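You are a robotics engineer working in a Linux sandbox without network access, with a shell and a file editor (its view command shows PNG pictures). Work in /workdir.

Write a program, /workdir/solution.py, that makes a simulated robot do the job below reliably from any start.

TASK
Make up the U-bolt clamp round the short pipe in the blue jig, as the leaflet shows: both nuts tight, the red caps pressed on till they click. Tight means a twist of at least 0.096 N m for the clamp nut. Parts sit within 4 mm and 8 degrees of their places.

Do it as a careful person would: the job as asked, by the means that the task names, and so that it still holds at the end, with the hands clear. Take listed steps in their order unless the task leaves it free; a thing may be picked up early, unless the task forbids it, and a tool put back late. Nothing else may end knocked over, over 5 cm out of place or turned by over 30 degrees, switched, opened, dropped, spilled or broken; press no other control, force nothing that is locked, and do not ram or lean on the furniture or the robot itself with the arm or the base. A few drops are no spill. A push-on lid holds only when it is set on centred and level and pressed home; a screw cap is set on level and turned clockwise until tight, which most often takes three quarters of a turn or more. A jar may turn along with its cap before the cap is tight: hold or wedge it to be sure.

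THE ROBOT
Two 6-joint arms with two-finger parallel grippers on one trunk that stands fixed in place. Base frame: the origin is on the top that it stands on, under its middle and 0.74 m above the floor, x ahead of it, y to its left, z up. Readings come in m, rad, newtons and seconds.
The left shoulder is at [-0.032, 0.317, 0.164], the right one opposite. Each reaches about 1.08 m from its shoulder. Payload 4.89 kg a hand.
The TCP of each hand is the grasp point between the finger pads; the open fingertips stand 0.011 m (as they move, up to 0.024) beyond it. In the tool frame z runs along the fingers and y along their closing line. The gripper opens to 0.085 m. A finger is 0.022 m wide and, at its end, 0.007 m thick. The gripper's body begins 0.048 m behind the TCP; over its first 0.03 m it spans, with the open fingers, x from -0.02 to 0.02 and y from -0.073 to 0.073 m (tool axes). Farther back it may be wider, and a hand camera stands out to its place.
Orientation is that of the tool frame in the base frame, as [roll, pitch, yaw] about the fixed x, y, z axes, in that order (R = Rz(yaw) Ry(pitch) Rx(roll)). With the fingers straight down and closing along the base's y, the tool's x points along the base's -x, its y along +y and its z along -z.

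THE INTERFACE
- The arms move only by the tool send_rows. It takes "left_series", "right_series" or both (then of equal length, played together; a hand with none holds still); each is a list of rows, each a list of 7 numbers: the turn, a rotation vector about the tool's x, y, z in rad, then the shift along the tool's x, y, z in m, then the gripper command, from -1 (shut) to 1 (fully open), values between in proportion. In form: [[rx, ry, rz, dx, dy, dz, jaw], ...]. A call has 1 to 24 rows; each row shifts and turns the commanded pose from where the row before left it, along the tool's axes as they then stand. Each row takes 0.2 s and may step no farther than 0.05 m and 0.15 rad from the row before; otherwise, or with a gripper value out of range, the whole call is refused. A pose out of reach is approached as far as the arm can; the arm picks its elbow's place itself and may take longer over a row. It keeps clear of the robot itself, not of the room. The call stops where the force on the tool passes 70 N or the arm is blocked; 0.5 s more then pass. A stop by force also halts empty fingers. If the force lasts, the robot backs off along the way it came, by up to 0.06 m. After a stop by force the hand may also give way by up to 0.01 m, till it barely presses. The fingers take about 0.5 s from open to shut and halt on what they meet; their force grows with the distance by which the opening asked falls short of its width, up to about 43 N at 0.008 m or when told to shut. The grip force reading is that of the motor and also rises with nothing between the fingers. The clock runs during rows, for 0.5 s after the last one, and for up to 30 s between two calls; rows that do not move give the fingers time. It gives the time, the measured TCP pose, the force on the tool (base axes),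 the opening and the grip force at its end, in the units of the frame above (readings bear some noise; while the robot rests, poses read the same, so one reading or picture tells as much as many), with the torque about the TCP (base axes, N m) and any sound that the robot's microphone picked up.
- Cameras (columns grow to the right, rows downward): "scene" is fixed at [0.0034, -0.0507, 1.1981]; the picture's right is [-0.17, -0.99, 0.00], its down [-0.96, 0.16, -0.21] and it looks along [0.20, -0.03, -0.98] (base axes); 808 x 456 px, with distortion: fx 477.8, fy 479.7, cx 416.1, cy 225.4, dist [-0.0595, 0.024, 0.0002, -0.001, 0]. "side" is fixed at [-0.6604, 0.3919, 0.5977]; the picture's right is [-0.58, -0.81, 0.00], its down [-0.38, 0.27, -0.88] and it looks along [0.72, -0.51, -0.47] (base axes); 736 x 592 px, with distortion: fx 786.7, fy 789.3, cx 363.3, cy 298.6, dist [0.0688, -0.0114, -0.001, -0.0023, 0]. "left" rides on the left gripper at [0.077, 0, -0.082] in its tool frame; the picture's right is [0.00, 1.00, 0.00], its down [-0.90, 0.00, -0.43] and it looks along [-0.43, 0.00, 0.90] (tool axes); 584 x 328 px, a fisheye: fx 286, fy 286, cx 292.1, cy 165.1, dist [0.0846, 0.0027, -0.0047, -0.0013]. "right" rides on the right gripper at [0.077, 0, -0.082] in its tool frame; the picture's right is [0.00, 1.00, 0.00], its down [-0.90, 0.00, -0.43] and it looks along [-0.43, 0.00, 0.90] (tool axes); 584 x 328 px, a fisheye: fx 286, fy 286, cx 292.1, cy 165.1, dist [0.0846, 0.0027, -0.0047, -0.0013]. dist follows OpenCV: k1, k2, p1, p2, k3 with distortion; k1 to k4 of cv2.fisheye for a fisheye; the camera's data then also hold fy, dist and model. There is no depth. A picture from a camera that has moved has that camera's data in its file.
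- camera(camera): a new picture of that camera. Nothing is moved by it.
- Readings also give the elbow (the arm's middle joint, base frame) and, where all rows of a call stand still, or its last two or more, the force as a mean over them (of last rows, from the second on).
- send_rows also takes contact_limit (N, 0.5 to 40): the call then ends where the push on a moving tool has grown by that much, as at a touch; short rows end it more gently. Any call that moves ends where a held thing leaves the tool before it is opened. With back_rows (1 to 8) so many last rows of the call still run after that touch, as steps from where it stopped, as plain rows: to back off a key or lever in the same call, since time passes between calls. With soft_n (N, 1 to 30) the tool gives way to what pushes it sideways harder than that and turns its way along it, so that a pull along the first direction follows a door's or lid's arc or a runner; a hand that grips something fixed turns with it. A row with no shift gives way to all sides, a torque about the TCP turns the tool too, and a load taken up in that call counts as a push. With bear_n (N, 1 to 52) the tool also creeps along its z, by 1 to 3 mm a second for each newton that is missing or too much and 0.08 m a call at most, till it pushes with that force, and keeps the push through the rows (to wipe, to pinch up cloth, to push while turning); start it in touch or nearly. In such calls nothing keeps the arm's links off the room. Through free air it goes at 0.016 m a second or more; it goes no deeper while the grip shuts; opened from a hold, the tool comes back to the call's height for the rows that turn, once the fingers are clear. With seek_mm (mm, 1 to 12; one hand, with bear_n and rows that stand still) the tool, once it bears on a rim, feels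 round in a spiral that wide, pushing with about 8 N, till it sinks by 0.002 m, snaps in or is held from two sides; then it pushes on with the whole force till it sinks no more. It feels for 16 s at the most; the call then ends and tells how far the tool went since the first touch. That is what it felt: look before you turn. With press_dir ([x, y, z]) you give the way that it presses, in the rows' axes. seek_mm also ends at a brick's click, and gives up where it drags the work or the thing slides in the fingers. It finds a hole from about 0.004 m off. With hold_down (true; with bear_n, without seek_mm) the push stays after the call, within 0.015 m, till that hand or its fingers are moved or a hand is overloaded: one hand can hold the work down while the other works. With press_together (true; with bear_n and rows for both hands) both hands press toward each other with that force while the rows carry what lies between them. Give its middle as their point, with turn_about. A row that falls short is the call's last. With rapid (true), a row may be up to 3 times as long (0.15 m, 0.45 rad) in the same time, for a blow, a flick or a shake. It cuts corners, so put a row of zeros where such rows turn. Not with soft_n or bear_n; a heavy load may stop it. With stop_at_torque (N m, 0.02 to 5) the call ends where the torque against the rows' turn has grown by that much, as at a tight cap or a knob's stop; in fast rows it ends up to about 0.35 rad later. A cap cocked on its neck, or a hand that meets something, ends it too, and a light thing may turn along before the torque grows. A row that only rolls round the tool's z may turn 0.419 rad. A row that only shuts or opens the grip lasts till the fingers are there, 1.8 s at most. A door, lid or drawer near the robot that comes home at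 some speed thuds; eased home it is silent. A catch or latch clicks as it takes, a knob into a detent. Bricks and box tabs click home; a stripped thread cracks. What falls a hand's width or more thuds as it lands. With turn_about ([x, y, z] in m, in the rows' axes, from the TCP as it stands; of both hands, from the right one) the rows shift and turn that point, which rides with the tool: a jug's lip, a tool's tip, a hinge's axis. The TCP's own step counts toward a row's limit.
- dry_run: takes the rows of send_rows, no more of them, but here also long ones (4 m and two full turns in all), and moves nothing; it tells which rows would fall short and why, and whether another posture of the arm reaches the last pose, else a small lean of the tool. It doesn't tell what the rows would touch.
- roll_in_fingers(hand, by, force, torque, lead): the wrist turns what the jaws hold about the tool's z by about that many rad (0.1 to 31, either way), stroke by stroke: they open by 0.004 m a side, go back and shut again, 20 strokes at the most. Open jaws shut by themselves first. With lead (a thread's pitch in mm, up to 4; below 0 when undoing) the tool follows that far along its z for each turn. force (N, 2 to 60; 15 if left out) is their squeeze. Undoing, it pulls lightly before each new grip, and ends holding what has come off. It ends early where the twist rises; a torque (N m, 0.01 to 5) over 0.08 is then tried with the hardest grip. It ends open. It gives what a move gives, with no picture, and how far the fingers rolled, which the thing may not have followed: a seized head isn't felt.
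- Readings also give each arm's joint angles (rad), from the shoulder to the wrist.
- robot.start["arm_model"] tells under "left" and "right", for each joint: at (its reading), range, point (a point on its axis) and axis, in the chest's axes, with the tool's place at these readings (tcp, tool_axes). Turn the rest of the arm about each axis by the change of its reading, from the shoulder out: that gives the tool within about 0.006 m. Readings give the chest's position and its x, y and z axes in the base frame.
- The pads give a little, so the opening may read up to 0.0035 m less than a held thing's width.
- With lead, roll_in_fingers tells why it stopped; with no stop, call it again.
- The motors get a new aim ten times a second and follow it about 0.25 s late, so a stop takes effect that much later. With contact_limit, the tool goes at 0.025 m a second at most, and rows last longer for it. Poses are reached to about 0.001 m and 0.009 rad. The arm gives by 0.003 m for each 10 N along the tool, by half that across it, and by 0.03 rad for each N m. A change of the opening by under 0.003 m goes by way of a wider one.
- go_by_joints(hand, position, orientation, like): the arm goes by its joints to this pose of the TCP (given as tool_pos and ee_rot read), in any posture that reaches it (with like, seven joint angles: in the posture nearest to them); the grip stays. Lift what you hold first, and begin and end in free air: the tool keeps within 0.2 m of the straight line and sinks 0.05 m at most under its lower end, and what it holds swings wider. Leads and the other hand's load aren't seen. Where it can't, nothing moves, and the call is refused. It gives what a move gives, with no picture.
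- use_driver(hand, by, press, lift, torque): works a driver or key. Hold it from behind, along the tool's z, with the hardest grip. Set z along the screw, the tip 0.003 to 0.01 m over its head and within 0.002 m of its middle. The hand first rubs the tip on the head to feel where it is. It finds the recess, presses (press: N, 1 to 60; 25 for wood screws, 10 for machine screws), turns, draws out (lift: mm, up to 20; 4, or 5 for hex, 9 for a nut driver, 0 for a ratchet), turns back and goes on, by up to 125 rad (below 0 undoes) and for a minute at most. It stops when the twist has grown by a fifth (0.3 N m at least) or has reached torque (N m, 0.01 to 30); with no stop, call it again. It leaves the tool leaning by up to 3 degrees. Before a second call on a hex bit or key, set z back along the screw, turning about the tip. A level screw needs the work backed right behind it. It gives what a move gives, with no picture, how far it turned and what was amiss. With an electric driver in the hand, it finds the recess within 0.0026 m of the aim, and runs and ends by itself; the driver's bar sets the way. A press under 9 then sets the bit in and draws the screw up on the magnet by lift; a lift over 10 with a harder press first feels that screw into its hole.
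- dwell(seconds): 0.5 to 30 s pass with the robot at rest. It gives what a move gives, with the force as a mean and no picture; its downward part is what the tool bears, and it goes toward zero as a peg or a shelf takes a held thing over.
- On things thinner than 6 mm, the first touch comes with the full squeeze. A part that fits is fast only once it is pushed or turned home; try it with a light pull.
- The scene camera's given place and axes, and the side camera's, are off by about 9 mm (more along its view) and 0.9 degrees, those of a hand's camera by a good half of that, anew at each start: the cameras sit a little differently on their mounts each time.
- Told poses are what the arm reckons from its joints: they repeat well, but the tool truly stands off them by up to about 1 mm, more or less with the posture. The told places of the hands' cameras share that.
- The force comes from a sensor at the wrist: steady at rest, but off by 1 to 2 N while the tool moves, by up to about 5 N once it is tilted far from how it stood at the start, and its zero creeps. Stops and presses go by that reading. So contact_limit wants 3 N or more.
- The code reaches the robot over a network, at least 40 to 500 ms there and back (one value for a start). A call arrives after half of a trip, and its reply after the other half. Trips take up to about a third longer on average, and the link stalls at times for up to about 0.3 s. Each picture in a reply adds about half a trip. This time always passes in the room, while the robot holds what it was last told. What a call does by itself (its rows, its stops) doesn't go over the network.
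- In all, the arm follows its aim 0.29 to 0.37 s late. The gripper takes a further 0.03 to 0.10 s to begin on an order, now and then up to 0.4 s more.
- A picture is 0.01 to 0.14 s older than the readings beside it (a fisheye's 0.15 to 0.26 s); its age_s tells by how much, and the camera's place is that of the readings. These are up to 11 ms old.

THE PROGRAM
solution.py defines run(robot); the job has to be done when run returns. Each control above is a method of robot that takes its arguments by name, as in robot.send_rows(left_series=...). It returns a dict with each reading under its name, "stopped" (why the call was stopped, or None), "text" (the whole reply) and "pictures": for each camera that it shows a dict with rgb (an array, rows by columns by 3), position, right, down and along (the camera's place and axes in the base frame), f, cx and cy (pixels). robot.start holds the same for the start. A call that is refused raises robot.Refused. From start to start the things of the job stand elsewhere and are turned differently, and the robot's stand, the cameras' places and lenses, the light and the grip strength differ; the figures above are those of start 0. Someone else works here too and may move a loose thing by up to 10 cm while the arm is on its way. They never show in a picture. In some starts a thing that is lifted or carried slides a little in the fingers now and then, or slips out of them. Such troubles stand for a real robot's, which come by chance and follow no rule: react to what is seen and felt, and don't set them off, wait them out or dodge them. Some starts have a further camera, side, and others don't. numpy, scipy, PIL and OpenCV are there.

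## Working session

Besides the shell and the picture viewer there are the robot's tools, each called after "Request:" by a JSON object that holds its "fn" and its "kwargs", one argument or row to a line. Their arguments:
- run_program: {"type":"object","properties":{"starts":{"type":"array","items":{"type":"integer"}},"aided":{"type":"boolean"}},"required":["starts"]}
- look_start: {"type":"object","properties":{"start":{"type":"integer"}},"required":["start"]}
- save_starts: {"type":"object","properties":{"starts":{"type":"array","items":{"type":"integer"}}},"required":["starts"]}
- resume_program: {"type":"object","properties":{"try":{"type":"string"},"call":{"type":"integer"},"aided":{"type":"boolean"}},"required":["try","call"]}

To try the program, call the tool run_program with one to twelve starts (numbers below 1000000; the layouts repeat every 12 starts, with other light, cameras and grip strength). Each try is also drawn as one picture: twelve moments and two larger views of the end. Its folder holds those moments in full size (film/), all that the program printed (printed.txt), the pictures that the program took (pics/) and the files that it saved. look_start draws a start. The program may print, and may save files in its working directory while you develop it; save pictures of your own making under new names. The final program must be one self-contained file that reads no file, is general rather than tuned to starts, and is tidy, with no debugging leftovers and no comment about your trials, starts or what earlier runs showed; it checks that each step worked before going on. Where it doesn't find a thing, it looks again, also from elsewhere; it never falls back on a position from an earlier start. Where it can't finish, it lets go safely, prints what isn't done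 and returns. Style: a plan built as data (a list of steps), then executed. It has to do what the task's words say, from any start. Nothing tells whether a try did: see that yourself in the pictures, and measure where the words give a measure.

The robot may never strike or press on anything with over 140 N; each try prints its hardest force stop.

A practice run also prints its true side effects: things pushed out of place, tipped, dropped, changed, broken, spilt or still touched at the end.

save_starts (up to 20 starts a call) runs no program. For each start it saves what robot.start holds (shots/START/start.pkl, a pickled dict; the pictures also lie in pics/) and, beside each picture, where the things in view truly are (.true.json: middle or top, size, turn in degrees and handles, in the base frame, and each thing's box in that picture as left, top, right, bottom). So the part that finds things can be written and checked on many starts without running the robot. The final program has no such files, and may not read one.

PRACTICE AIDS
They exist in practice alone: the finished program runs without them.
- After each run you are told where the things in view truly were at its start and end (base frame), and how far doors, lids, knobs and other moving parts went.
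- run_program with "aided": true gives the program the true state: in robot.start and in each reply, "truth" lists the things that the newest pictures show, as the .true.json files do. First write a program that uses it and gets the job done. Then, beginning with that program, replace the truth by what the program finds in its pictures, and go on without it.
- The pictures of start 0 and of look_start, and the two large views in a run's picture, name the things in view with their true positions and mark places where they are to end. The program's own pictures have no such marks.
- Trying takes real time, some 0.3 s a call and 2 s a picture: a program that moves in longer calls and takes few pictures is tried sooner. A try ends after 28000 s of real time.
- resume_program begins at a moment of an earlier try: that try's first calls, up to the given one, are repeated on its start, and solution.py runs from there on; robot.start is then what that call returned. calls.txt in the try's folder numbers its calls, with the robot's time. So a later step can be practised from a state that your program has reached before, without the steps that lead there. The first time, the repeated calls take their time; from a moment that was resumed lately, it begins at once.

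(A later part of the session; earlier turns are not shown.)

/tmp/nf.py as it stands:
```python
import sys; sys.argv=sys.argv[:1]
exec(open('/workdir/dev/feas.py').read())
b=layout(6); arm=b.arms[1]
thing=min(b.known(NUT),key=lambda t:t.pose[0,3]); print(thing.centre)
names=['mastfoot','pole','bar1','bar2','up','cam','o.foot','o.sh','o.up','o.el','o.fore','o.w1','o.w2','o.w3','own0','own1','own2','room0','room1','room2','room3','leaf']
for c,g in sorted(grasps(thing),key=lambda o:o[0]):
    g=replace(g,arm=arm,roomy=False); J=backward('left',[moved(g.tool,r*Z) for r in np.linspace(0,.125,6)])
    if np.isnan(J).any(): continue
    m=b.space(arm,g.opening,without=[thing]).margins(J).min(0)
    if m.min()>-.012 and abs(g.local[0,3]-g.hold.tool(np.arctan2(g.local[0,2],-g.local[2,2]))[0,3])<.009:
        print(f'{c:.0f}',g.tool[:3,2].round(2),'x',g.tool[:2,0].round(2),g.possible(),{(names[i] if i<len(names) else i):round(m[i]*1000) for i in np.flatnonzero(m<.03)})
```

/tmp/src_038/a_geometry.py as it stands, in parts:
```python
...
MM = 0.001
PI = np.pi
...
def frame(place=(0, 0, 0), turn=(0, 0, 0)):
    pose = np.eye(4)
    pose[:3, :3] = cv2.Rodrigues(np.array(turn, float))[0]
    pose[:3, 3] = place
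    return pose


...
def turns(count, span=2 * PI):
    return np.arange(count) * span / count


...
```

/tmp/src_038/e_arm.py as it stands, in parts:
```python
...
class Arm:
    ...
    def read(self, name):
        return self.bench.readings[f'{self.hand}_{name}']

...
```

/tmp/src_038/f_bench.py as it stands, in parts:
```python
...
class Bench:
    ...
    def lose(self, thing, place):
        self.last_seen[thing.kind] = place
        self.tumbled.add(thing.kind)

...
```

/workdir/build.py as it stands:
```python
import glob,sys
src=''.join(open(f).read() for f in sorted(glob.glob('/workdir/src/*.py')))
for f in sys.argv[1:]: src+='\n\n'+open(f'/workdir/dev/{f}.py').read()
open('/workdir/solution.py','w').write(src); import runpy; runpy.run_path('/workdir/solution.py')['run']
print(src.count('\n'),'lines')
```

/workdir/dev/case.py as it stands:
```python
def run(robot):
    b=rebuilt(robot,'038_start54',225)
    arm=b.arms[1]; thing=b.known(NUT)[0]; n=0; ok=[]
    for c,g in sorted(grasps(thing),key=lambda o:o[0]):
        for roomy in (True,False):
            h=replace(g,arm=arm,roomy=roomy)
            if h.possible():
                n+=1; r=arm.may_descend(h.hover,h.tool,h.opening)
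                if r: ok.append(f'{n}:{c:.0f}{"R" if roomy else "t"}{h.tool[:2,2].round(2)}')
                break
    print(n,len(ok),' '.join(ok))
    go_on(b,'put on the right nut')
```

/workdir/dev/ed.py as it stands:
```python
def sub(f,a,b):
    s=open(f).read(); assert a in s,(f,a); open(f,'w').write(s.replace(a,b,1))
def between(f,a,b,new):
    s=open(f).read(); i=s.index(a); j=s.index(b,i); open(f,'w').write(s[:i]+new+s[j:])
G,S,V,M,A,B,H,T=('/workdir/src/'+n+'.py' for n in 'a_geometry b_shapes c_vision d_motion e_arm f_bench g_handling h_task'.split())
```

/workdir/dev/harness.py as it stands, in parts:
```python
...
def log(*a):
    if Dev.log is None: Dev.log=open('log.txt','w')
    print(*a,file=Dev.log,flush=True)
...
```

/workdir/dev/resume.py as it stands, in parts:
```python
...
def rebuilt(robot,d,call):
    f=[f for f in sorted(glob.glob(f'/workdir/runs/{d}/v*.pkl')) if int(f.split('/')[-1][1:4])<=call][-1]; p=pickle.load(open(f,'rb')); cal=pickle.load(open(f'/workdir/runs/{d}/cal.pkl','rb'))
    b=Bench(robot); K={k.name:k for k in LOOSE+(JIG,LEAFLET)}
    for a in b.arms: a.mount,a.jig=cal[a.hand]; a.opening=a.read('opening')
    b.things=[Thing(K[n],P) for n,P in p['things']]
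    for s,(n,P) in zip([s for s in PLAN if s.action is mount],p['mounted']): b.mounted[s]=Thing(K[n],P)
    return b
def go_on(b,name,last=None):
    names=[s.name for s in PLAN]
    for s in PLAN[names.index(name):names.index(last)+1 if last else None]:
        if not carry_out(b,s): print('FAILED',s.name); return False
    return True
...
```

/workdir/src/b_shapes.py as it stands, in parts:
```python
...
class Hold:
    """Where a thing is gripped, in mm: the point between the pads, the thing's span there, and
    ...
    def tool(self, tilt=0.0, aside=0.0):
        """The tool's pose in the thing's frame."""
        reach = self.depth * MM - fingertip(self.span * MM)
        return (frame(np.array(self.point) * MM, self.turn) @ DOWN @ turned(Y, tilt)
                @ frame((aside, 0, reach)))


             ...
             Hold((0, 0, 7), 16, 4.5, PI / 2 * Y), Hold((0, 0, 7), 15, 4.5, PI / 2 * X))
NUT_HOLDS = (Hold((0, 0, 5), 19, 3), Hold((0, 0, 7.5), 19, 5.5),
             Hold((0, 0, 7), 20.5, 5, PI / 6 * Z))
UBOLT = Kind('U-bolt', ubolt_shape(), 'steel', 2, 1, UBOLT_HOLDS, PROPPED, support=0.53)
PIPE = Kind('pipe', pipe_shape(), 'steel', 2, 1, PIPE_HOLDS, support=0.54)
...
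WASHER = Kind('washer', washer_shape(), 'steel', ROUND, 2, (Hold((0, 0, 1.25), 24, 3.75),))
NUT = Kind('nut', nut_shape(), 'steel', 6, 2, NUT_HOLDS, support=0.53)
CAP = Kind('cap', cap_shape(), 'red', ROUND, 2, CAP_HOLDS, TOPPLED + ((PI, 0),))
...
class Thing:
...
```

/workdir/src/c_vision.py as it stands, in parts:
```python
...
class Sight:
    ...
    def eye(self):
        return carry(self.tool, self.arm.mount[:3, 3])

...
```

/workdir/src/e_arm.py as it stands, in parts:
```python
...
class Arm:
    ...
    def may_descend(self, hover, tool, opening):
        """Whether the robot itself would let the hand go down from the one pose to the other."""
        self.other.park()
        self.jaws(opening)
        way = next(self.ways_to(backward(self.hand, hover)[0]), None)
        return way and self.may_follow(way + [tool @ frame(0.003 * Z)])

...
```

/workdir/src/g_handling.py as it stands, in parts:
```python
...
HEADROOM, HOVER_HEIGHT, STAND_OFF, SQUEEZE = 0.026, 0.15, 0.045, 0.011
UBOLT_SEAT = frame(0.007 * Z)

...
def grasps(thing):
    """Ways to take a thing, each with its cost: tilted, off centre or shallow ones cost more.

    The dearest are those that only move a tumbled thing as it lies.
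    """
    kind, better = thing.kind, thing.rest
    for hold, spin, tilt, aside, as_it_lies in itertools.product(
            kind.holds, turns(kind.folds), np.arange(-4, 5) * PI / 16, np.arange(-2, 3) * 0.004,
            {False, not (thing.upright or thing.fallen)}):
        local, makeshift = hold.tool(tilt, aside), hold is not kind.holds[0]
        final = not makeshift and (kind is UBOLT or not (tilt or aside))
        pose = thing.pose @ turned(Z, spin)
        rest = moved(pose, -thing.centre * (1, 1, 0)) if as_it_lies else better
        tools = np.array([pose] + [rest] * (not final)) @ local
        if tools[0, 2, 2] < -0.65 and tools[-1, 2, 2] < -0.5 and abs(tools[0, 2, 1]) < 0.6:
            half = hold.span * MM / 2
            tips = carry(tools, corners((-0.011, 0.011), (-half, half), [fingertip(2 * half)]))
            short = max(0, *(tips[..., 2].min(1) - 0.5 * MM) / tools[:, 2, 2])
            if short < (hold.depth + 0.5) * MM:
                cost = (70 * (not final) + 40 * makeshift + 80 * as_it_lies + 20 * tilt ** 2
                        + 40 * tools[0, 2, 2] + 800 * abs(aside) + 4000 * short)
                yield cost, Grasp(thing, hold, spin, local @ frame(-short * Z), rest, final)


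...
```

```bash
cd /workdir && grep -v "DRY\|may_descend\|AIM\|settle" runs/041_start54/log.txt | sed -n '/STEP put on the right nut/,/STEP run both/p' | cut -c1-210 | head -90;  grep "GRASP cap" runs/041_start54/log.txt; OMP_NUM_THREADS=1 python /tmp/nf.py | sed 's/, np.int64(57): .//' | grep -v "0.98\]\|-1.\]" | cut -c1-150
```

```text
STEP put on the right nut #66
GRASP nut left (0, 0, 7) relay roomy [ -28. -338.   27.] [ 0.28 -0.26 -0.92]
#102 follow<travel<pick_up l 436.9 cpu7 [ -28.  -339.1  148.4] F [-0.4, -0.3, -2.0] op 0.0381 0.0  
#103 look pick_up<pick_up<fetch
    keep v103 nut [ -19.6 -345.9] 0.71 err 1.3
#104 feel<pick_up<pick_up l 442.1 cpu7 [ -28.6 -338.2   71.8] F [-0.6, -0.2, -1.1] op 0.0381 0.1  
#105 look pick_up<pick_up<fetch
    keep v105 nut [ -19.5 -345.5] 0.66 err 1.6
#106 feel<pick_up<pick_up l 443.4 cpu7 [ -28.2 -336.6   71.8] F [-1.0, -0.5, -1.7] op 0.0381 0.1  
#111 feel<pick_up<pick_up l 450.9 cpu7 [ -29.2 -337.4   27.6] F [-0.4, 0.3, -1.4] op 0.0381 0.0  
#112 jaws<close_on<pick_up l 452.0 cpu7 [ -30.  -337.8   31.6] F [-1.7, 1.0, 5.3] op 0.0109 0.5  
SETBACK the fingers did not close squarely on the nut
#113 jaws<release<back_off l 452.9 cpu7 [ -30.  -337.8   31.6] F [-1.5, 0.9, 5.1] op 0.0109 1.1  
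#114 glide<rise<back_off l 454.9 cpu7 [ -29.3 -337.1  150.3] F [-0.1, 0.0, -2.2] op 0.0099 0.0  
#116 follow<travel<search l 459.4 cpu9 [  99.3 -279.2  201.2] F [0.3, 0.3, 0.9] op 0.0038 0.0  
#117 look search<fetch<mount
    keep v117 cap [  87.  -159.8] 0.89 err 0.2
    keep v117 cap [ 138.1 -319.8] 0.86 err 0.2
    scan v117 nut [ -16.6 -349.1] 0.77 err 0.7
SETBACK neither hand can get at the nut
#168 follow<travel<search l 513.0 cpu16 [142.7 -98.5 512.8] F [0.9, 0.6, 0.9] op 0.0048 0.1  
#169 follow<travel<search l 515.7 cpu16 [ 102.5 -177.5  199.9] F [0.7, 0.6, 1.2] op 0.0048 0.1  
#170 look search<fetch<mount
    keep v170 cap [  86.6 -160.2] 0.80 err 0.5
    keep v170 cap [ 137.8 -320.1] 0.86 err 0.3
    scan v170 nut [ -17.  -349.3] 0.75 err 1.1
GRASP nut left (0, 0, 7.5) relay tight [ -33. -345.   27.] [ 0.37 -0.11 -0.92]
#207 follow<travel<pick_up l 555.6 cpu20 [  80.7 -249.9  439.4] F [-0.4, 0.2, -1.5] op 0.0272 0.0  
#208 follow<travel<pick_up l 558.5 cpu20 [ -32.5 -343.6  149.2] F [0.0, 0.1, -2.0] op 0.0272 0.1  
#209 look pick_up<pick_up<fetch
    keep v209 nut [ -17.  -348.4] 0.73 err 1.2
#210 feel<pick_up<pick_up l 563.6 cpu21 [ -33.5 -345.4   71.3] F [0.2, 0.8, -2.2] op 0.0272 0.0  
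#211 look pick_up<pick_up<fetch
    keep v211 nut [ -17.2 -348.5] 0.53 err 1.3
#212 feel<pick_up<pick_up l 564.8 cpu21 [ -33.4 -345.5   71.2] F [-0.3, 0.4, -1.6] op 0.0272 0.2  {'left hand out of reach, approached as far as the arm can': "row 1 (row 1: the arm would meet the robot's body;
SETBACK the left arm fell short
#217 jaws<release<back_off l 569.4 cpu21 [ -33.4 -345.5   71.3] F [-0.3, 0.2, -1.7] op 0.0272 0.0  
#218 glide<rise<back_off l 571.1 cpu21 [ -33.5 -346.3  150.5] F [0.1, 0.7, -2.0] op 0.0272 0.1  
GRASP nut left (0, 0, 7) relay tight [ -28. -342.   27.] [ 0.32 -0.21 -0.92]
#277 follow<travel<pick_up l 628.1 cpu28 [320.7  -2.6 481. ] F [-0.5, 0.7, -0.1] op 0.0288 0.0  
#278 follow<travel<pick_up l 633.6 cpu28 [ -25.9 -342.3  151.1] F [-0.7, 0.2, -2.9] op 0.0288 0.0  
#279 look pick_up<pick_up<fetch
    keep v279 nut [ -16.3 -348.4] 0.72 err 0.7
#280 feel<pick_up<pick_up l 638.8 cpu28 [ -25.8 -340.1   72.4] F [-0.5, 0.5, -2.2] op 0.0288 0.1  
#281 look pick_up<pick_up<fetch
    keep v281 nut [ -16.6 -348.3] 0.65 err 0.9
#282 feel<pick_up<pick_up l 640.1 cpu29 [ -27.2 -340.4   71.9] F [0.8, 0.7, -1.3] op 0.0288 0.0  
#285 feel<pick_up<pick_up l 645.4 cpu29 [ -26.7 -341.    27.2] F [-0.7, 0.3, -1.2] op 0.0288 0.1  
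#286 jaws<close_on<pick_up l 646.6 cpu29 [ -26.7 -341.    27.3] F [-0.5, 0.2, -1.5] op 0.0221 37.9  
#287 glide<pick_up<pick_up l 648.3 cpu29 [ -26.6 -341.    46.5] F [-0.4, 0.4, -2.3] op 0.0221 37.7  
#288 glide<rise<pick_up l 650.3 cpu29 [ -26.6 -341.2  149.1] F [0.2, 0.2, -3.1] op 0.0218 37.8  
#290 follow<travel<put_down l 656.0 cpu29 [  52.1 -239.7  150.8] F [-0.3, 0.7, 1.0] op 0.0218 38.0  
#291 follow<travel<put_down l 657.9 cpu29 [ 118.3 -203.4  150.2] F [0.7, 1.3, 1.4] op 0.0218 37.3  
#292 look put_down<fetch<mount
    FIT measure_grip v292 nut 0.46 d [-0.9  0.2 -0. ] [0. 0. 0.] true-fit [ 1.2  0.1 -0.1] tilt 0
    GRIP nut est [-0.7  0.2  0.5] true-est [ 1.2  0.1 -0.1] tilt 0 yaw -4 toolx [ 0.5 -0.8]
#293 feel<put_down<fetch l 663.6 cpu29 [ 118.3 -202.6   54.3] F [0.8, 1.3, 1.6] op 0.0218 37.6  
#294 feel<put_down<fetch l 665.3 cpu29 [ 118.3 -202.6   38.1] F [0.2, 1.3, 1.4] op 0.0218 37.4  
#295 feel<lower<lower l 668.0 cpu29 [ 118.  -202.3   27.4] F [1.1, 1.4, 2.3] op 0.0218 37.1 TOUCH 
    LOWER nut left 0.5
#296 jaws<release<put_down l 669.1 cpu29 [ 117.9 -202.3   27.4] F [1.2, 1.4, 1.4] op 0.0323 0.0  
#297 glide<rise<put_down l 671.0 cpu29 [ 117.7 -201.8  150. ] F [1.4, 1.5, 1.4] op 0.0323 0.0  
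GRASP nut left 0 plain roomy [ 112. -192.   26.] [-0. -0. -1.]
#301 follow<travel<pick_up l 674.9 cpu29 [ 112.  -191.6  150.2] F [-0.1, 0.5, -0.5] op 0.0365 0.0  
#302 look pick_up<pick_up<fetch
    keep v302 cap [  87.2 -159.7] 0.82 err 0.4
    keep v302 cap [ 138.2 -319.9] 0.79 err 0.2
    keep v302 nut [ 112.  -191.2] 0.76 err 0.8
#303 feel<pick_up<pick_up l 680.2 cpu29 [ 112.2 -191.6   70. ] F [0.7, 0.8, 0.2] op 0.0365 0.0  
#304 look pick_up<pick_up<fetch
    keep v304 cap [  86.9 -159.4] 0.84 err 0.6
    keep v304 cap [ 137.9 -320. ] 0.74 err 0.1
    keep v304 nut [ 111.6 -191.2] 0.75 err 0.9
#305 feel<pick_up<pick_up l 681.7 cpu29 [ 112.2 -191.5   70.1] F [0.2, 1.0, 0.2] op 0.0365 0.1  
#309 feel<pick_up<pick_up l 688.3 cpu29 [ 111.8 -191.4   26.6] F [0.4, 1.4, -0.2] op 0.0365 0.1  
#310 jaws<close_on<pick_up l 689.4 cpu29 [ 111.8 -191.4   26.5] F [0.6, 1.2, 0.0] op 0.0189 37.8  
#311 glide<pick_up<pick_up l 691.2 cpu29 [ 111.3 -191.    46.5] F [1.2, 0.6, -1.0] op 0.0189 38.3  
#312 glide<rise<pick_up l 693.1 cpu29 [ 111.6 -191.2  148.6] F [0.8, 0.5, -0.4] op 0.0189 37.4  
#314 follow<travel<insert l 695.1 cpu30 [ 189.2 -107.3  148.5] F [0.2, 0.4, -0.7] op 0.0189 38.0  
#315 look insert<mount<carry_out
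    FIT measure_grip v315 nut 0.74 d [-0.3  0.2  0. ] [0. 0. 0.] true-fit [0.2 0.5 0.1] tilt 0
    GRIP nut est [-0.3  0.2  0.6] true-est [0.2 0.5 0.1] tilt 0 yaw -30 toolx [1. 0.]
    FIT measure_studs v315 U-bolt 0.75 d [-0.3  0.7  0. ] [ 0.   0.  -0.4] true-fit [ 0.6 -0.2 -0.1] tilt 1
#316 glide<insert<mount l 696.5 cpu30 [ 189.8 -106.7  148.5] F [-0.1, 0.4, -1.0] op 0.0189 37.4  
#318 feel<lower<lower l 701.2 cpu30 [ 189.7 -107.1  112.1] F [0.5, 0.4, -0.7] op 0.0189 37.7 TOUCH 
    LOWER nut left 0.6
#319 jaws<release<insert l 702.3 cpu30 [ 189.7 -107.1  112.1] F [0.1, 0.7, -0.4] op 0.0314 0.1  
#320 glide<rise<insert l 703.7 cpu30 [ 189.9 -106.7  150.6] F [0.6, 0.5, -0.9] op 0.0314 0.0  
#321 follow<travel<inspect l 705.0 cpu30 [ 164.9 -139.   140.2] F [0.5, 0.6, -0.9] op 0.0851 0.1  
#322 look inspect<mount<carry_out
GRASP cap left 0 plain roomy [  87. -159.   27.] [-0. -0. -1.]
GRASP cap left 0 relay roomy [ 141. -318.   27.] [-0.14 -0.14 -0.98]
GRASP cap left 0 plain roomy [ 162. -217.   27.] [ 0. -0. -1.]
[-0.019 -0.347  0.005]
43 [ 0.12 -0.36 -0.92] x [-0.3   0.87] False {'up': 27, 'o.foot': -6, 'o.sh': 14}
43 [ 0.38 -0.07 -0.92] x [-0.91  0.18] False {'pole': 22, 'up': 20, 'o.foot': -6, 'o.sh': 2}
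43 [ 0.12 -0.36 -0.92] x [-0.3   0.87] False {'up': 29, 'o.foot': -2, 'o.sh': 18}
43 [ 0.38 -0.07 -0.92] x [-0.91  0.18] False {'pole': 22, 'up': 21, 'o.foot': -2, 'o.sh': 5}
47 [ 0.12 -0.36 -0.92] x [-0.3   0.87] True {'o.foot': 2, 'o.sh': 22}
47 [ 0.38 -0.07 -0.92] x [-0.91  0.18] True {'pole': 23, 'up': 22, 'o.foot': 1, 'o.sh': 9}
50 [ 0.18 -0.53 -0.83] x [ 0.27 -0.79] False {'up': 26, 'o.foot': -4, 'o.sh': 0}
50 [ 0.55 -0.11 -0.83] x [ 0.82 -0.16] False {'pole': 2, 'up': 24, 'o.foot': -5, 'o.sh': 1, 'room0': 25}
50 [ 0.18 -0.53 -0.83] x [-0.27  0.79] False {'up': 26, 'o.foot': -4, 'o.sh': 15}
50 [ 0.55 -0.11 -0.83] x [-0.82  0.16] False {'pole': 2, 'up': 24, 'o.foot': -5, 'o.sh': 11, 'room0': 25}
56 [ 0.18 -0.53 -0.83] x [ 0.27 -0.79] True {'up': 28, 'o.foot': 0, 'o.sh': 4}
56 [ 0.55 -0.11 -0.83] x [ 0.82 -0.16] False {'pole': 0, 'up': 24, 'o.foot': 0, 'o.sh': 5, 'room0': 24}
56 [ 0.18 -0.53 -0.83] x [-0.27  0.79] True {'up': 28, 'o.foot': 0, 'o.sh': 19}
56 [ 0.55 -0.11 -0.83] x [-0.82  0.16] False {'pole': 0, 'up': 24, 'o.foot': 0, 'o.sh': 15, 'room0': 24}
60 [ 0.23 -0.67 -0.71] x [ 0.23 -0.67] False {'pole': 19, 'bar2': 16, 'up': 18, 'o.foot': -2, 'o.sh': 17}
60 [ 0.23 -0.67 -0.71] x [-0.23  0.67] False {'pole': 19, 'bar2': 16, 'up': 18, 'o.foot': -2, 'o.sh': 17}
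83 [ 0.12 -0.36 -0.92] x [-0.3   0.87] False {'up': 27, 'o.foot': -6, 'o.sh': 13}
83 [ 0.38 -0.07 -0.92] x [-0.91  0.18] False {'pole': 22, 'up': 20, 'o.foot': -7, 'o.sh': 1}
83 [ 0.29 -0.25 -0.92] x [-0.7   0.61] True {'up': 25, 'o.foot': 1, 'o.sh': 17}
83 [ 0.12 -0.36 -0.92] x [-0.3   0.87] False {'up': 28, 'o.foot': -3, 'o.sh': 17}
83 [ 0.38 -0.07 -0.92] x [-0.91  0.18] False {'pole': 22, 'up': 21, 'o.foot': -3, 'o.sh': 4}
83 [ 0.29 -0.25 -0.92] x [-0.7   0.61] True {'up': 26, 'o.foot': 5, 'o.sh': 21}
86 [ 0.12 -0.36 -0.92] x [-0.3   0.87] True {'o.foot': 1, 'o.sh': 21}
86 [ 0.38 -0.07 -0.92] x [-0.91  0.18] True {'pole': 23, 'up': 22, 'o.foot': 0, 'o.sh': 8}
86 [ 0.29 -0.25 -0.92] x [-0.7   0.61] True {'up': 28, 'o.foot': 9, 'o.sh': 25}
90 [ 0.18 -0.53 -0.83] x [ 0.27 -0.79] False {'up': 26, 'o.foot': -5, 'o.sh': -1}
90 [ 0.55 -0.11 -0.83] x [ 0.82 -0.16] False {'pole': 3, 'up': 24, 'o.foot': -6, 'o.sh': 0, 'room0': 25}
90 [ 0.18 -0.53 -0.83] x [-0.27  0.79] False {'up': 26, 'o.foot': -5, 'o.sh': 14}
90 [ 0.55 -0.11 -0.83] x [-0.82  0.16] False {'pole': 3, 'up': 24, 'o.foot': -6, 'o.sh': 10, 'room0': 25}
90 [ 0.42 -0.36 -0.83] x [ 0.63 -0.55] False {'pole': 11, 'o.foot': -2, 'o.sh': -2}
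90 [ 0.42 -0.36 -0.83] x [-0.63  0.55] True {'pole': 11, 'o.foot': 2, 'o.sh': 17}
94 [ 0.18 -0.53 -0.83] x [ 0.27 -0.79] False {'up': 27, 'o.foot': -1, 'o.sh': 3}
94 [ 0.55 -0.11 -0.83] x [ 0.82 -0.16] False {'pole': 0, 'up': 24, 'o.foot': -2, 'o.sh': 4, 'room0': 24}
94 [ 0.18 -0.53 -0.83] x [-0.27  0.79] False {'up': 27, 'o.foot': -1, 'o.sh': 18}
94 [ 0.55 -0.11 -0.83] x [-0.82  0.16] False {'pole': 0, 'up': 24, 'o.foot': -2, 'o.sh': 13, 'room0': 24}
94 [-0.11 -0.55 -0.83] x [-0.16 -0.82] False {'up': 26, 'o.foot': -9, 'o.sh': 6}
94 [ 0.42 -0.36 -0.83] x [ 0.63 -0.55] True {'pole': 9, 'o.foot': 1, 'o.sh': 2, 'room0': 30}
94 [-0.11 -0.55 -0.83] x [0.16 0.82] False {'up': 26, 'o.foot': -9, 'o.sh': 7}
94 [ 0.42 -0.36 -0.83] x [-0.63  0.55] True {'pole': 9, 'o.foot': 6, 'o.sh': 22, 'room0': 30}
96 [ 0.12 -0.36 -0.92] x [-0.3   0.87] True {'o.foot': 5, 'o.sh': 25}
96 [ 0.38 -0.07 -0.92] x [-0.91  0.18] True {'pole': 23, 'up': 23, 'o.foot': 4, 'o.sh': 11}
96 [-0.07 -0.38 -0.92] x [-0.18 -0.91] False {'o.foot': -11, 'o.sh': -7}
96 [-0.07 -0.38 -0.92] x [0.18 0.91] False {'o.foot': -11, 'o.sh': 5}
96 [ 0.29 -0.25 -0.92] x [-0.7   0.61] True {'up': 30, 'o.foot': 13, 'o.sh': 29}
100 [ 0.23 -0.67 -0.71] x [ 0.23 -0.67] False {'pole': 20, 'bar2': 18, 'up': 18, 'o.foot': -4, 'o.sh': 15}
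100 [ 0.23 -0.67 -0.71] x [-0.23  0.67] False {'pole': 20, 'bar2': 18, 'up': 18, 'o.foot': -4, 'o.sh': 15}
100 [-0.13 -0.69 -0.71] x [-0.13 -0.69] False {'mastfoot': 21, 'pole': 20, 'bar2': 12, 'up': 17, 'o.foot': -7, 'o.sh': 11, np.int64(24): 28, np.int64(
100 [-0.13 -0.69 -0.71] x [0.13 0.69] False {'mastfoot': 21, 'pole': 20, 'bar2': 12, 'up': 17, 'o.foot': -7, 'o.sh': 11, np.int64(24): 28, np.int64(26
101 [ 0.18 -0.53 -0.83] x [ 0.27 -0.79] True {'up': 29, 'o.foot': 3, 'o.sh': 7}
101 [ 0.55 -0.11 -0.83] x [ 0.82 -0.16] False {'pole': -2, 'up': 24, 'o.foot': 2, 'o.sh': 7, 'room0': 23}
101 [ 0.18 -0.53 -0.83] x [-0.27  0.79] True {'up': 29, 'o.foot': 3, 'o.sh': 22}
101 [ 0.55 -0.11 -0.83] x [-0.82  0.16] False {'pole': -2, 'up': 24, 'o.foot': 2, 'o.sh': 17, 'room0': 23}
102 [-0.11 -0.55 -0.83] x [-0.16 -0.82] False {'up': 28, 'o.foot': -5, 'o.sh': 8}
102 [ 0.42 -0.36 -0.83] x [ 0.63 -0.55] True {'pole': 6, 'o.foot': 5, 'o.sh': 7, 'room0': 29}
102 [-0.11 -0.55 -0.83] x [0.16 0.82] False {'up': 28, 'o.foot': -5, 'o.sh': 11}
102 [ 0.42 -0.36 -0.83] x [-0.63  0.55] True {'pole': 6, 'o.foot': 11, 'o.sh': 26, 'room0': 29}
108 [ 0.23 -0.67 -0.71] x [ 0.23 -0.67] True {'pole': 18, 'bar2': 13, 'up': 19, 'o.foot': 1, 'o.sh': 19}
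108 [ 0.23 -0.67 -0.71] x [-0.23  0.67] False {'pole': 18, 'bar2': 13, 'up': 19, 'o.foot': 1, 'o.sh': 19}
108 [-0.13 -0.69 -0.71] x [-0.13 -0.69] False {'mastfoot': 17, 'pole': 15, 'bar2': 7, 'up': 18, 'o.foot': -4, 'o.sh': 14, np.int64(24): 27, np.int64(2
108 [-0.13 -0.69 -0.71] x [0.13 0.69] False {'mastfoot': 17, 'pole': 15, 'bar2': 7, 'up': 18, 'o.foot': -4, 'o.sh': 14, np.int64(24): 27, np.int64(26)
```

```bash
cd /workdir && python - <<'E'
exec(open('dev/ed.py').read())
between(S,"NUT_HOLDS = ","UBOLT = Kind","")
sub(S,"NUT_HOLDS,","(Hold((0, 0, 7.5), 19, 5.5),),")
sub(H,"""            kind.holds, turns(kind.folds), np.arange(-4, 5) * PI / 16, np.arange(-2, 3) * 0.004,
            {False,""","""            kind.holds, turns(kind.folds), TILTS, ASIDES,
            {False,""")
sub(H,"UBOLT_SEAT = ","""TILTS = PI / 32 * np.array([-8, -6, -4, -3, -2, 0, 2, 3, 4, 6, 8])
ASIDES = MM * np.array([-8, -6, -4, 0, 4, 6, 8])
UBOLT_SEAT = """)
sub(A,"tool @ frame(0.003 * Z)","tool @ frame(0.004 * Z)")
E
sed -i "s/go_on(b,'put on the right nut')/go_on(b,'put on the right nut','put on the right nut')/" dev/case.py
python build.py harness resume
```

```text
1957 lines
```

Request:
{"fn": "resume_program", "kwargs": {
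  "try": "038_start54",
  "call": 225,
  "aided": true
}}

```text
start 54: the program ran to its end; ended at 514 s after 135 calls; force stops 0; side effects: none; picture: runs/042_start54/film.png
truly, at the start (base frame, m): u-bolt middle [0.285, 0.073, 0.051], turned -91.0 degrees; short pipe middle [0.097, 0.16, 0.021], turned -114.0 degrees; saddle middle [0.303, -0.123, 0.008], turned -147.0 degrees; clamp washer middle [0.272, -0.242, 0.027], turned -71.0 degrees; clamp washer middle [0.289, -0.295, 0.027], turned -71.0 degrees; clamp nut middle [0.101, -0.229, 0.005], turned -173.0 degrees; red thread cap middle [0.138, -0.32, 0.008], turned -48.0 degrees; clamp nut middle [-0.019, -0.347, 0.005], turned 139.0 degrees; red thread cap middle [0.087, -0.16, 0.008], turned 76.0 degrees; rack post middle [0.261, -0.736, 0.128], turned -90.0 degrees; rack post middle [0.261, -0.664, 0.128], turned -90.0 degrees; leaflet middle [0.483, -0.113, 0.133], turned -97.0 degrees; post holder middle [0.265, -0.7, 0.015], turned -90.0 degrees; yellow sign middle [0.151, -0.74, 0.03], turned -90.0 degrees; black holder middle [0.286, 0.073, 0.026], turned -91.0 degrees; bin rail middle [0.115, -0.74, 0.033], turned -90.0 degrees
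truly, at the end (base frame, m): u-bolt middle [0.19, -0.079, 0.051], turned -90.0 degrees; short pipe middle [0.189, -0.08, 0.042], turned -90.0 degrees; saddle middle [0.19, -0.079, 0.063], turned -90.0 degrees; clamp washer middle [0.189, -0.051, 0.072], turned -120.0 degrees; clamp washer middle [0.189, -0.106, 0.074], turned -29.0 degrees; clamp nut middle [0.189, -0.051, 0.09], turned -150.0 degrees; red thread cap middle [0.138, -0.32, 0.008], turned -48.0 degrees; clamp nut middle [0.189, -0.107, 0.091], turned -91.0 degrees; red thread cap middle [0.087, -0.16, 0.008], turned 76.0 degrees; washer board middle [0.28, -0.268, 0.015], turned -71.0 degrees; black holder middle [0.286, 0.073, 0.026], turned -91.0 degrees; leaflet middle [0.483, -0.113, 0.133], turned -97.0 degrees; pipe rest middle [0.2, 0.24, 0.01], turned -90.0 degrees
23 2 18:61t[ 0.37 -0.08] 22:66t[ 0.37 -0.08]
```

```bash
cd /workdir && cat > dev/case.py <<'E'
def run(robot):
    d,n={'56':('038_start56',403),'54':('038_start54',611)}[os.getcwd().split('start')[-1]]
    b=rebuilt(robot,d,n); b.things=[t for t in b.things if t.kind is not CAP]; b.lose(Thing(CAP,np.eye(4)),b.arms[1].tool[:3,3])
    go_on(b,'put on the right cap')
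E
python build.py harness resume
```

```text
1957 lines
```

Request:
{"fn": "resume_program", "kwargs": {
  "try": "038_start56",
  "call": 403,
  "aided": true
}}

```text
start 56: the program ran to its end; ended at 1815 s after 419 calls; force stops 0; side effects: uc pipe is still touched; picture: runs/043_start56/film.png
truly, at the start (base frame, m): u-bolt middle [0.157, 0.113, 0.051], turned -63.0 degrees; short pipe middle [0.245, 0.042, 0.021], turned -111.0 degrees; saddle middle [0.06, 0.255, 0.008], turned 143.0 degrees; clamp washer middle [0.25, -0.281, 0.027], turned -76.0 degrees; clamp washer middle [0.264, -0.336, 0.027], turned -76.0 degrees; clamp nut middle [0.088, -0.069, 0.005], turned -13.0 degrees; red thread cap middle [0.154, -0.219, 0.008], turned 162.0 degrees; clamp nut middle [0.052, -0.273, 0.005], turned 147.0 degrees; red thread cap middle [0.282, -0.094, 0.008], turned 164.0 degrees; leaflet middle [0.446, -0.094, 0.133], turned -81.0 degrees; rack post middle [0.261, -0.664, 0.128], turned -90.0 degrees; rack post middle [0.261, -0.736, 0.128], turned -90.0 degrees
truly, at the end (base frame, m): u-bolt middle [0.19, -0.079, 0.051], turned -91.0 degrees; short pipe middle [0.192, -0.079, 0.042], turned -89.0 degrees; saddle middle [0.19, -0.08, 0.063], turned 91.0 degrees; clamp washer middle [0.19, -0.052, 0.073], turned 58.0 degrees; clamp washer middle [0.19, -0.108, 0.073], turned -26.0 degrees; clamp nut middle [0.19, -0.107, 0.08], turned 15.0 degrees; red thread cap middle [0.263, -0.118, 0.008], turned 40.0 degrees; clamp nut middle [0.19, -0.051, 0.08], turned -150.0 degrees; red thread cap middle [0.19, -0.051, 0.095], turned -151.0 degrees; leaflet middle [0.446, -0.094, 0.133], turned -81.0 degrees; washer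 board middle [0.257, -0.309, 0.015], turned -76.0 degrees; black holder middle [0.158, 0.113, 0.026], turned -63.0 degrees; pipe rest middle [0.2, 0.24, 0.01], turned -90.0 degrees
put on the right cap: the cap could not be taken upright
put on the right cap: the cap could not be taken upright
put on the right cap: the cap could not be taken upright
put on the right cap: the cap could not be taken upright
put on the right cap: the fingers met something over the cap
put on the right cap: the fingers met something over the cap
put on the right cap: the fingers met something over the cap
put on the right cap: the fingers met something over the cap
FAILED put on the right cap
```

Request:
{"fn": "resume_program", "kwargs": {
  "try": "038_start54",
  "call": 611,
  "aided": true
}}

```text
start 54: the program ran to its end; ended at 1650 s after 314 calls; force stops 0; side effects: none; picture: runs/044_start54/film.png
truly, at the start (base frame, m): u-bolt middle [0.285, 0.073, 0.051], turned -91.0 degrees; short pipe middle [0.097, 0.16, 0.021], turned -114.0 degrees; saddle middle [0.303, -0.123, 0.008], turned -147.0 degrees; clamp washer middle [0.272, -0.242, 0.027], turned -71.0 degrees; clamp washer middle [0.289, -0.295, 0.027], turned -71.0 degrees; clamp nut middle [0.101, -0.229, 0.005], turned -173.0 degrees; red thread cap middle [0.138, -0.32, 0.008], turned -48.0 degrees; clamp nut middle [-0.019, -0.347, 0.005], turned 139.0 degrees; red thread cap middle [0.087, -0.16, 0.008], turned 76.0 degrees; rack post middle [0.261, -0.736, 0.128], turned -90.0 degrees; rack post middle [0.261, -0.664, 0.128], turned -90.0 degrees; leaflet middle [0.483, -0.113, 0.133], turned -97.0 degrees; post holder middle [0.265, -0.7, 0.015], turned -90.0 degrees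; yellow sign middle [0.151, -0.74, 0.03], turned -90.0 degrees; black holder middle [0.286, 0.073, 0.026], turned -91.0 degrees; bin rail middle [0.115, -0.74, 0.033], turned -90.0 degrees
truly, at the end (base frame, m): u-bolt middle [0.19, -0.08, 0.051], turned -90.0 degrees; short pipe middle [0.189, -0.079, 0.042], turned -89.0 degrees; saddle middle [0.19, -0.081, 0.063], turned -90.0 degrees; clamp washer middle [0.19, -0.054, 0.074], turned -121.0 degrees; clamp washer middle [0.19, -0.109, 0.071], turned -19.0 degrees; clamp nut middle [0.191, -0.054, 0.082], turned -149.0 degrees; red thread cap middle [0.385, -0.015, 0.008], turned 11.0 degrees; clamp nut middle [0.191, -0.11, 0.079], turned 141.0 degrees; red thread cap middle [0.191, -0.112, 0.093], turned 61.0 degrees; black holder middle [0.286, 0.073, 0.026], turned -91.0 degrees; washer board middle [0.28, -0.269, 0.015], turned -71.0 degrees; leaflet middle [0.483, -0.113, 0.133], turned -97.0 degrees; pipe rest middle [0.2, 0.24, 0.01], turned -90.0 degrees
put on the right cap: the cap does not go down onto its seat
put on the right cap: the cap slipped out of the fingers
press the left cap till it clicks: the cap does not click
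press the left cap till it clicks: the cap does not click
press the left cap till it clicks: the cap does not click
press the left cap till it clicks: the cap does not click
press the left cap till it clicks: the cap does not click
press the left cap till it clicks: the cap does not click
press the left cap till it clicks: the cap does not click
press the left cap till it clicks: the cap does not click
FAILED press the left cap till it clicks
```

```bash
cd /workdir && cat > /tmp/lg.sh <<'E'
grep -v "DRY\|may_descend\|AIM\|settle\|keep.*\(board\|holder\|rest\)\|look \|rise<\|measure_studs" /workdir/runs/$1/log.txt | sed 's/ cpu[0-9]*//; s/  */ /g' | cut -c1-150
E
sh /tmp/lg.sh 043_start56 | head -48; echo ...; sh /tmp/lg.sh 043_start56 | tail -52 | head -24
```

```text
STEP put on the right cap #2
#3 follow<travel<search l 1012.3 [ 199.9 -279.8 200.3] F [-0.7, 0.2, -1.1] op 0.0053 0.1 
 scan v4 cap [ 250.7 -157.2] 0.60 err 0.8
 scan v4 cap [ 250.8 -156.2] 0.76 err 1.1
GRASP cap left (0, 0, 7) relay roomy [ 251. -156. 27.] [ 0. 0. -1.]
#7 follow<travel<pick_up l 1017.2 [ 251. -156.1 150.2] F [-0.6, 0.3, -0.6] op 0.0332 0.0 
 keep v8 cap [ 250.9 -156.3] 0.76 err 1.2
#9 feel<pick_up<pick_up l 1022.8 [ 251. -155.8 71.5] F [-0.9, 0.4, 0.0] op 0.0332 0.0 
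 keep v10 cap [ 250.9 -156.8] 0.88 err 0.9
#11 feel<pick_up<pick_up l 1024.6 [ 250.5 -156.4 71.5] F [-0.3, 0.6, -0.2] op 0.0332 0.1 
#14 feel<pick_up<pick_up l 1030.4 [ 251. -156.7 27.3] F [-0.3, 1.0, 0.2] op 0.0332 0.1 
#15 jaws<close_on<pick_up l 1031.7 [ 250.9 -156.7 27.3] F [0.0, 0.3, 0.2] op 0.016 43.4 
#16 glide<pick_up<pick_up l 1033.6 [ 251. -156.9 47.1] F [-0.6, 0.4, -1.1] op 0.016 43.1 
#19 follow<travel<put_down l 1039.1 [ 262.2 -141.8 150. ] F [-0.6, 0.1, -0.7] op 0.016 42.9 
#20 feel<put_down<fetch l 1044.8 [ 262.5 -142.1 54.2] F [-0.3, 0.7, 0.3] op 0.016 42.2 
#21 feel<put_down<fetch l 1046.6 [ 262.6 -142.4 38.1] F [-0.7, 0.2, 0.3] op 0.016 42.8 
#22 feel<lower<lower l 1049.2 [ 262.6 -142.2 27.1] F [-0.8, 0.4, 0.4] op 0.016 42.5 TOUCH 
 LOWER cap left -0.2
#23 jaws<release<put_down l 1050.5 [ 262.6 -142.2 27. ] F [-1.0, 0.5, 0.4] op 0.0279 0.0 
GRASP cap left (0, 0, 7) relay roomy [ 263. -142. 27.] [ 0. 0. -1.]
#27 follow<travel<pick_up l 1055.8 [ 262.2 -142.1 149.9] F [-0.4, 0.5, -1.4] op 0.0328 0.0 
 keep v28 cap [ 262.5 -142. ] 0.71 err 0.5
#29 feel<pick_up<pick_up l 1061.3 [ 262.6 -142.7 71.9] F [-0.4, 0.6, 0.4] op 0.0328 0.0 
 keep v30 cap [ 262.7 -142.4] 0.82 err 0.8
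#31 feel<pick_up<pick_up l 1063.1 [ 262.5 -142.6 71.9] F [-0.5, 0.2, -0.1] op 0.0328 0.1 
#33 feel<pick_up<pick_up l 1067.7 [ 262.7 -142.6 27.7] F [-0.7, 0.8, 0.5] op 0.0328 0.1 
#34 jaws<close_on<pick_up l 1069.0 [ 262.7 -142.6 27.7] F [-0.5, 0.7, 0.1] op 0.016 39.4 
#35 glide<pick_up<pick_up l 1070.9 [ 262.9 -142.8 47.6] F [-0.1, 0.0, -0.4] op 0.016 39.2 
#37 follow<travel<put_down l 1074.9 [ 262.6 -142.3 150. ] F [-0.1, 0.2, -0.6] op 0.016 39.8 
#38 feel<put_down<fetch l 1080.6 [ 262.8 -142.5 56.9] F [-0.8, 0.2, 0.0] op 0.016 38.8 
#39 feel<put_down<fetch l 1082.5 [ 263. -142.7 41.6] F [-0.2, 0.4, 0.0] op 0.016 39.2 
#40 feel<lower<lower l 1085.6 [ 262.6 -142.6 27.3] F [-0.8, 0.0, 0.5] op 0.016 38.8 TOUCH 
 LOWER cap left -0.4
#41 jaws<release<put_down l 1086.8 [ 262.6 -142.5 27.2] F [-0.7, -0.4, 0.3] op 0.0279 0.2 
GRASP cap left (0, 0, 7) relay roomy [ 263. -142. 27.] [ 0. 0. -1.]
#45 follow<travel<pick_up l 1092.2 [ 262.3 -142. 150. ] F [-0.4, 0.1, -0.6] op 0.0328 0.1 
 keep v46 cap [ 262.6 -141.6] 0.69 err 0.8
#47 feel<pick_up<pick_up l 1097.7 [ 262.5 -141.8 71.9] F [-0.2, 0.6, 0.4] op 0.0328 0.1 
 keep v48 cap [ 263.2 -141.7] 0.84 err 1.4
#49 feel<pick_up<pick_up l 1099.7 [ 262.6 -141.9 71.9] F [-0.2, 0.3, 0.1] op 0.0328 0.0 
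#52 feel<pick_up<pick_up l 1105.5 [ 263.4 -141.5 27.1] F [-0.4, 0.1, 0.1] op 0.0328 0.1 
#53 jaws<close_on<pick_up l 1106.8 [ 263.4 -141.5 27.1] F [-0.9, 0.3, 0.2] op 0.016 38.1 
#54 glide<pick_up<pick_up l 1108.7 [ 263.6 -141.7 47.2] F [-0.6, 0.3, -0.6] op 0.016 38.3 
#56 follow<travel<put_down l 1113.0 [ 262.6 -141.7 149.3] F [-0.1, 1.0, -0.2] op 0.016 38.1 
#57 feel<put_down<fetch l 1118.7 [ 263. -142.4 55.5] F [-0.3, 0.3, 0.1] op 0.016 37.7 
#58 feel<put_down<fetch l 1120.5 [ 263.3 -142.4 40.3] F [-0.5, 0.5, 0.5] op 0.016 37.8 
#59 feel<lower<lower l 1123.9 [ 262.9 -143. 25.5] F [-0.1, 0.3, 0.5] op 0.016 37.9 TOUCH 
 LOWER cap left -1.6
...
#346 feel<pick_up<pick_up l 1678.6 [ 263.1 -118.9 72.1] F [-0.6, 0.4, -0.2] op 0.0328 0.0 
#351 feel<pick_up<pick_up l 1686.3 [ 263.4 -118. 39.7] F [-0.4, -0.5, 0.9] op 0.0328 0.0 TOUCH 
SETBACK the fingers met something over the cap
#352 jaws<release<back_off l 1687.4 [ 263.3 -118.1 39.9] F [-0.8, -0.3, 0.3] op 0.0328 0.1 
GRASP cap left (0, 0, 7) relay roomy [ 266. -118. 27.] [-0.2 -0. -0.98]
#357 follow<travel<pick_up l 1696.6 [ 266.1 -116.7 150.1] F [-0.9, 0.2, -0.7] op 0.0328 0.0 
 keep v358 cap [ 264.1 -117.5] 0.70 err 1.2
#359 feel<pick_up<pick_up l 1702.2 [ 266.7 -115.1 73. ] F [-0.4, -0.2, 0.3] op 0.0328 0.0 
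 keep v360 cap [ 263.8 -117. ] 0.85 err 1.3
#361 feel<pick_up<pick_up l 1704.0 [ 265.6 -113.9 73.1] F [-0.3, 0.1, -0.6] op 0.0328 0.0 
#364 feel<pick_up<pick_up l 1708.9 [ 265.9 -113.3 42.8] F [-0.2, -0.3, 0.7] op 0.0328 0.1 TOUCH 
SETBACK the fingers met something over the cap
#365 jaws<release<back_off l 1710.0 [ 265.9 -113.3 43. ] F [-0.5, -0.1, -0.3] op 0.0328 0.1 
GRASP cap left (0, 0, 7) relay roomy [ 264. -123. 27.] [-0.01 0.29 -0.96]
#370 follow<travel<pick_up l 1716.6 [ 262.7 -122.7 150. ] F [-0.4, 0.8, -0.6] op 0.0328 0.0 
 keep v371 cap [ 263.2 -117.2] 0.85 err 0.8
#372 feel<pick_up<pick_up l 1722.1 [ 262.9 -122. 72.3] F [-0.5, 0.3, 0.5] op 0.0328 0.1 
 keep v373 cap [ 263.5 -116.5] 0.84 err 1.6
#374 feel<pick_up<pick_up l 1723.9 [ 263.9 -121.3 72.3] F [-0.9, 0.7, 0.0] op 0.0328 0.0 
#378 feel<pick_up<pick_up l 1730.9 [ 264. -122.5 26.6] F [-0.8, 0.2, 0.4] op 0.0328 0.1 
#379 jaws<close_on<pick_up l 1732.1 [ 264. -122.5 26.7] F [-0.6, 0.4, 0.4] op 0.016 39.4 
#380 glide<pick_up<pick_up l 1734.0 [ 264. -122.3 46.7] F [-0.7, 0.3, -0.6] op 0.016 39.1 
#383 follow<travel<put_down l 1742.3 [ 266.4 -120.9 147.5] F [-0.7, 0.8, -0.4] op 0.016 38.9 
#384 follow<travel<put_down l 1746.6 [ 267.9 -120.3 148.8] F [-0.2, 0.3, -0.7] op 0.016 39.0 
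```

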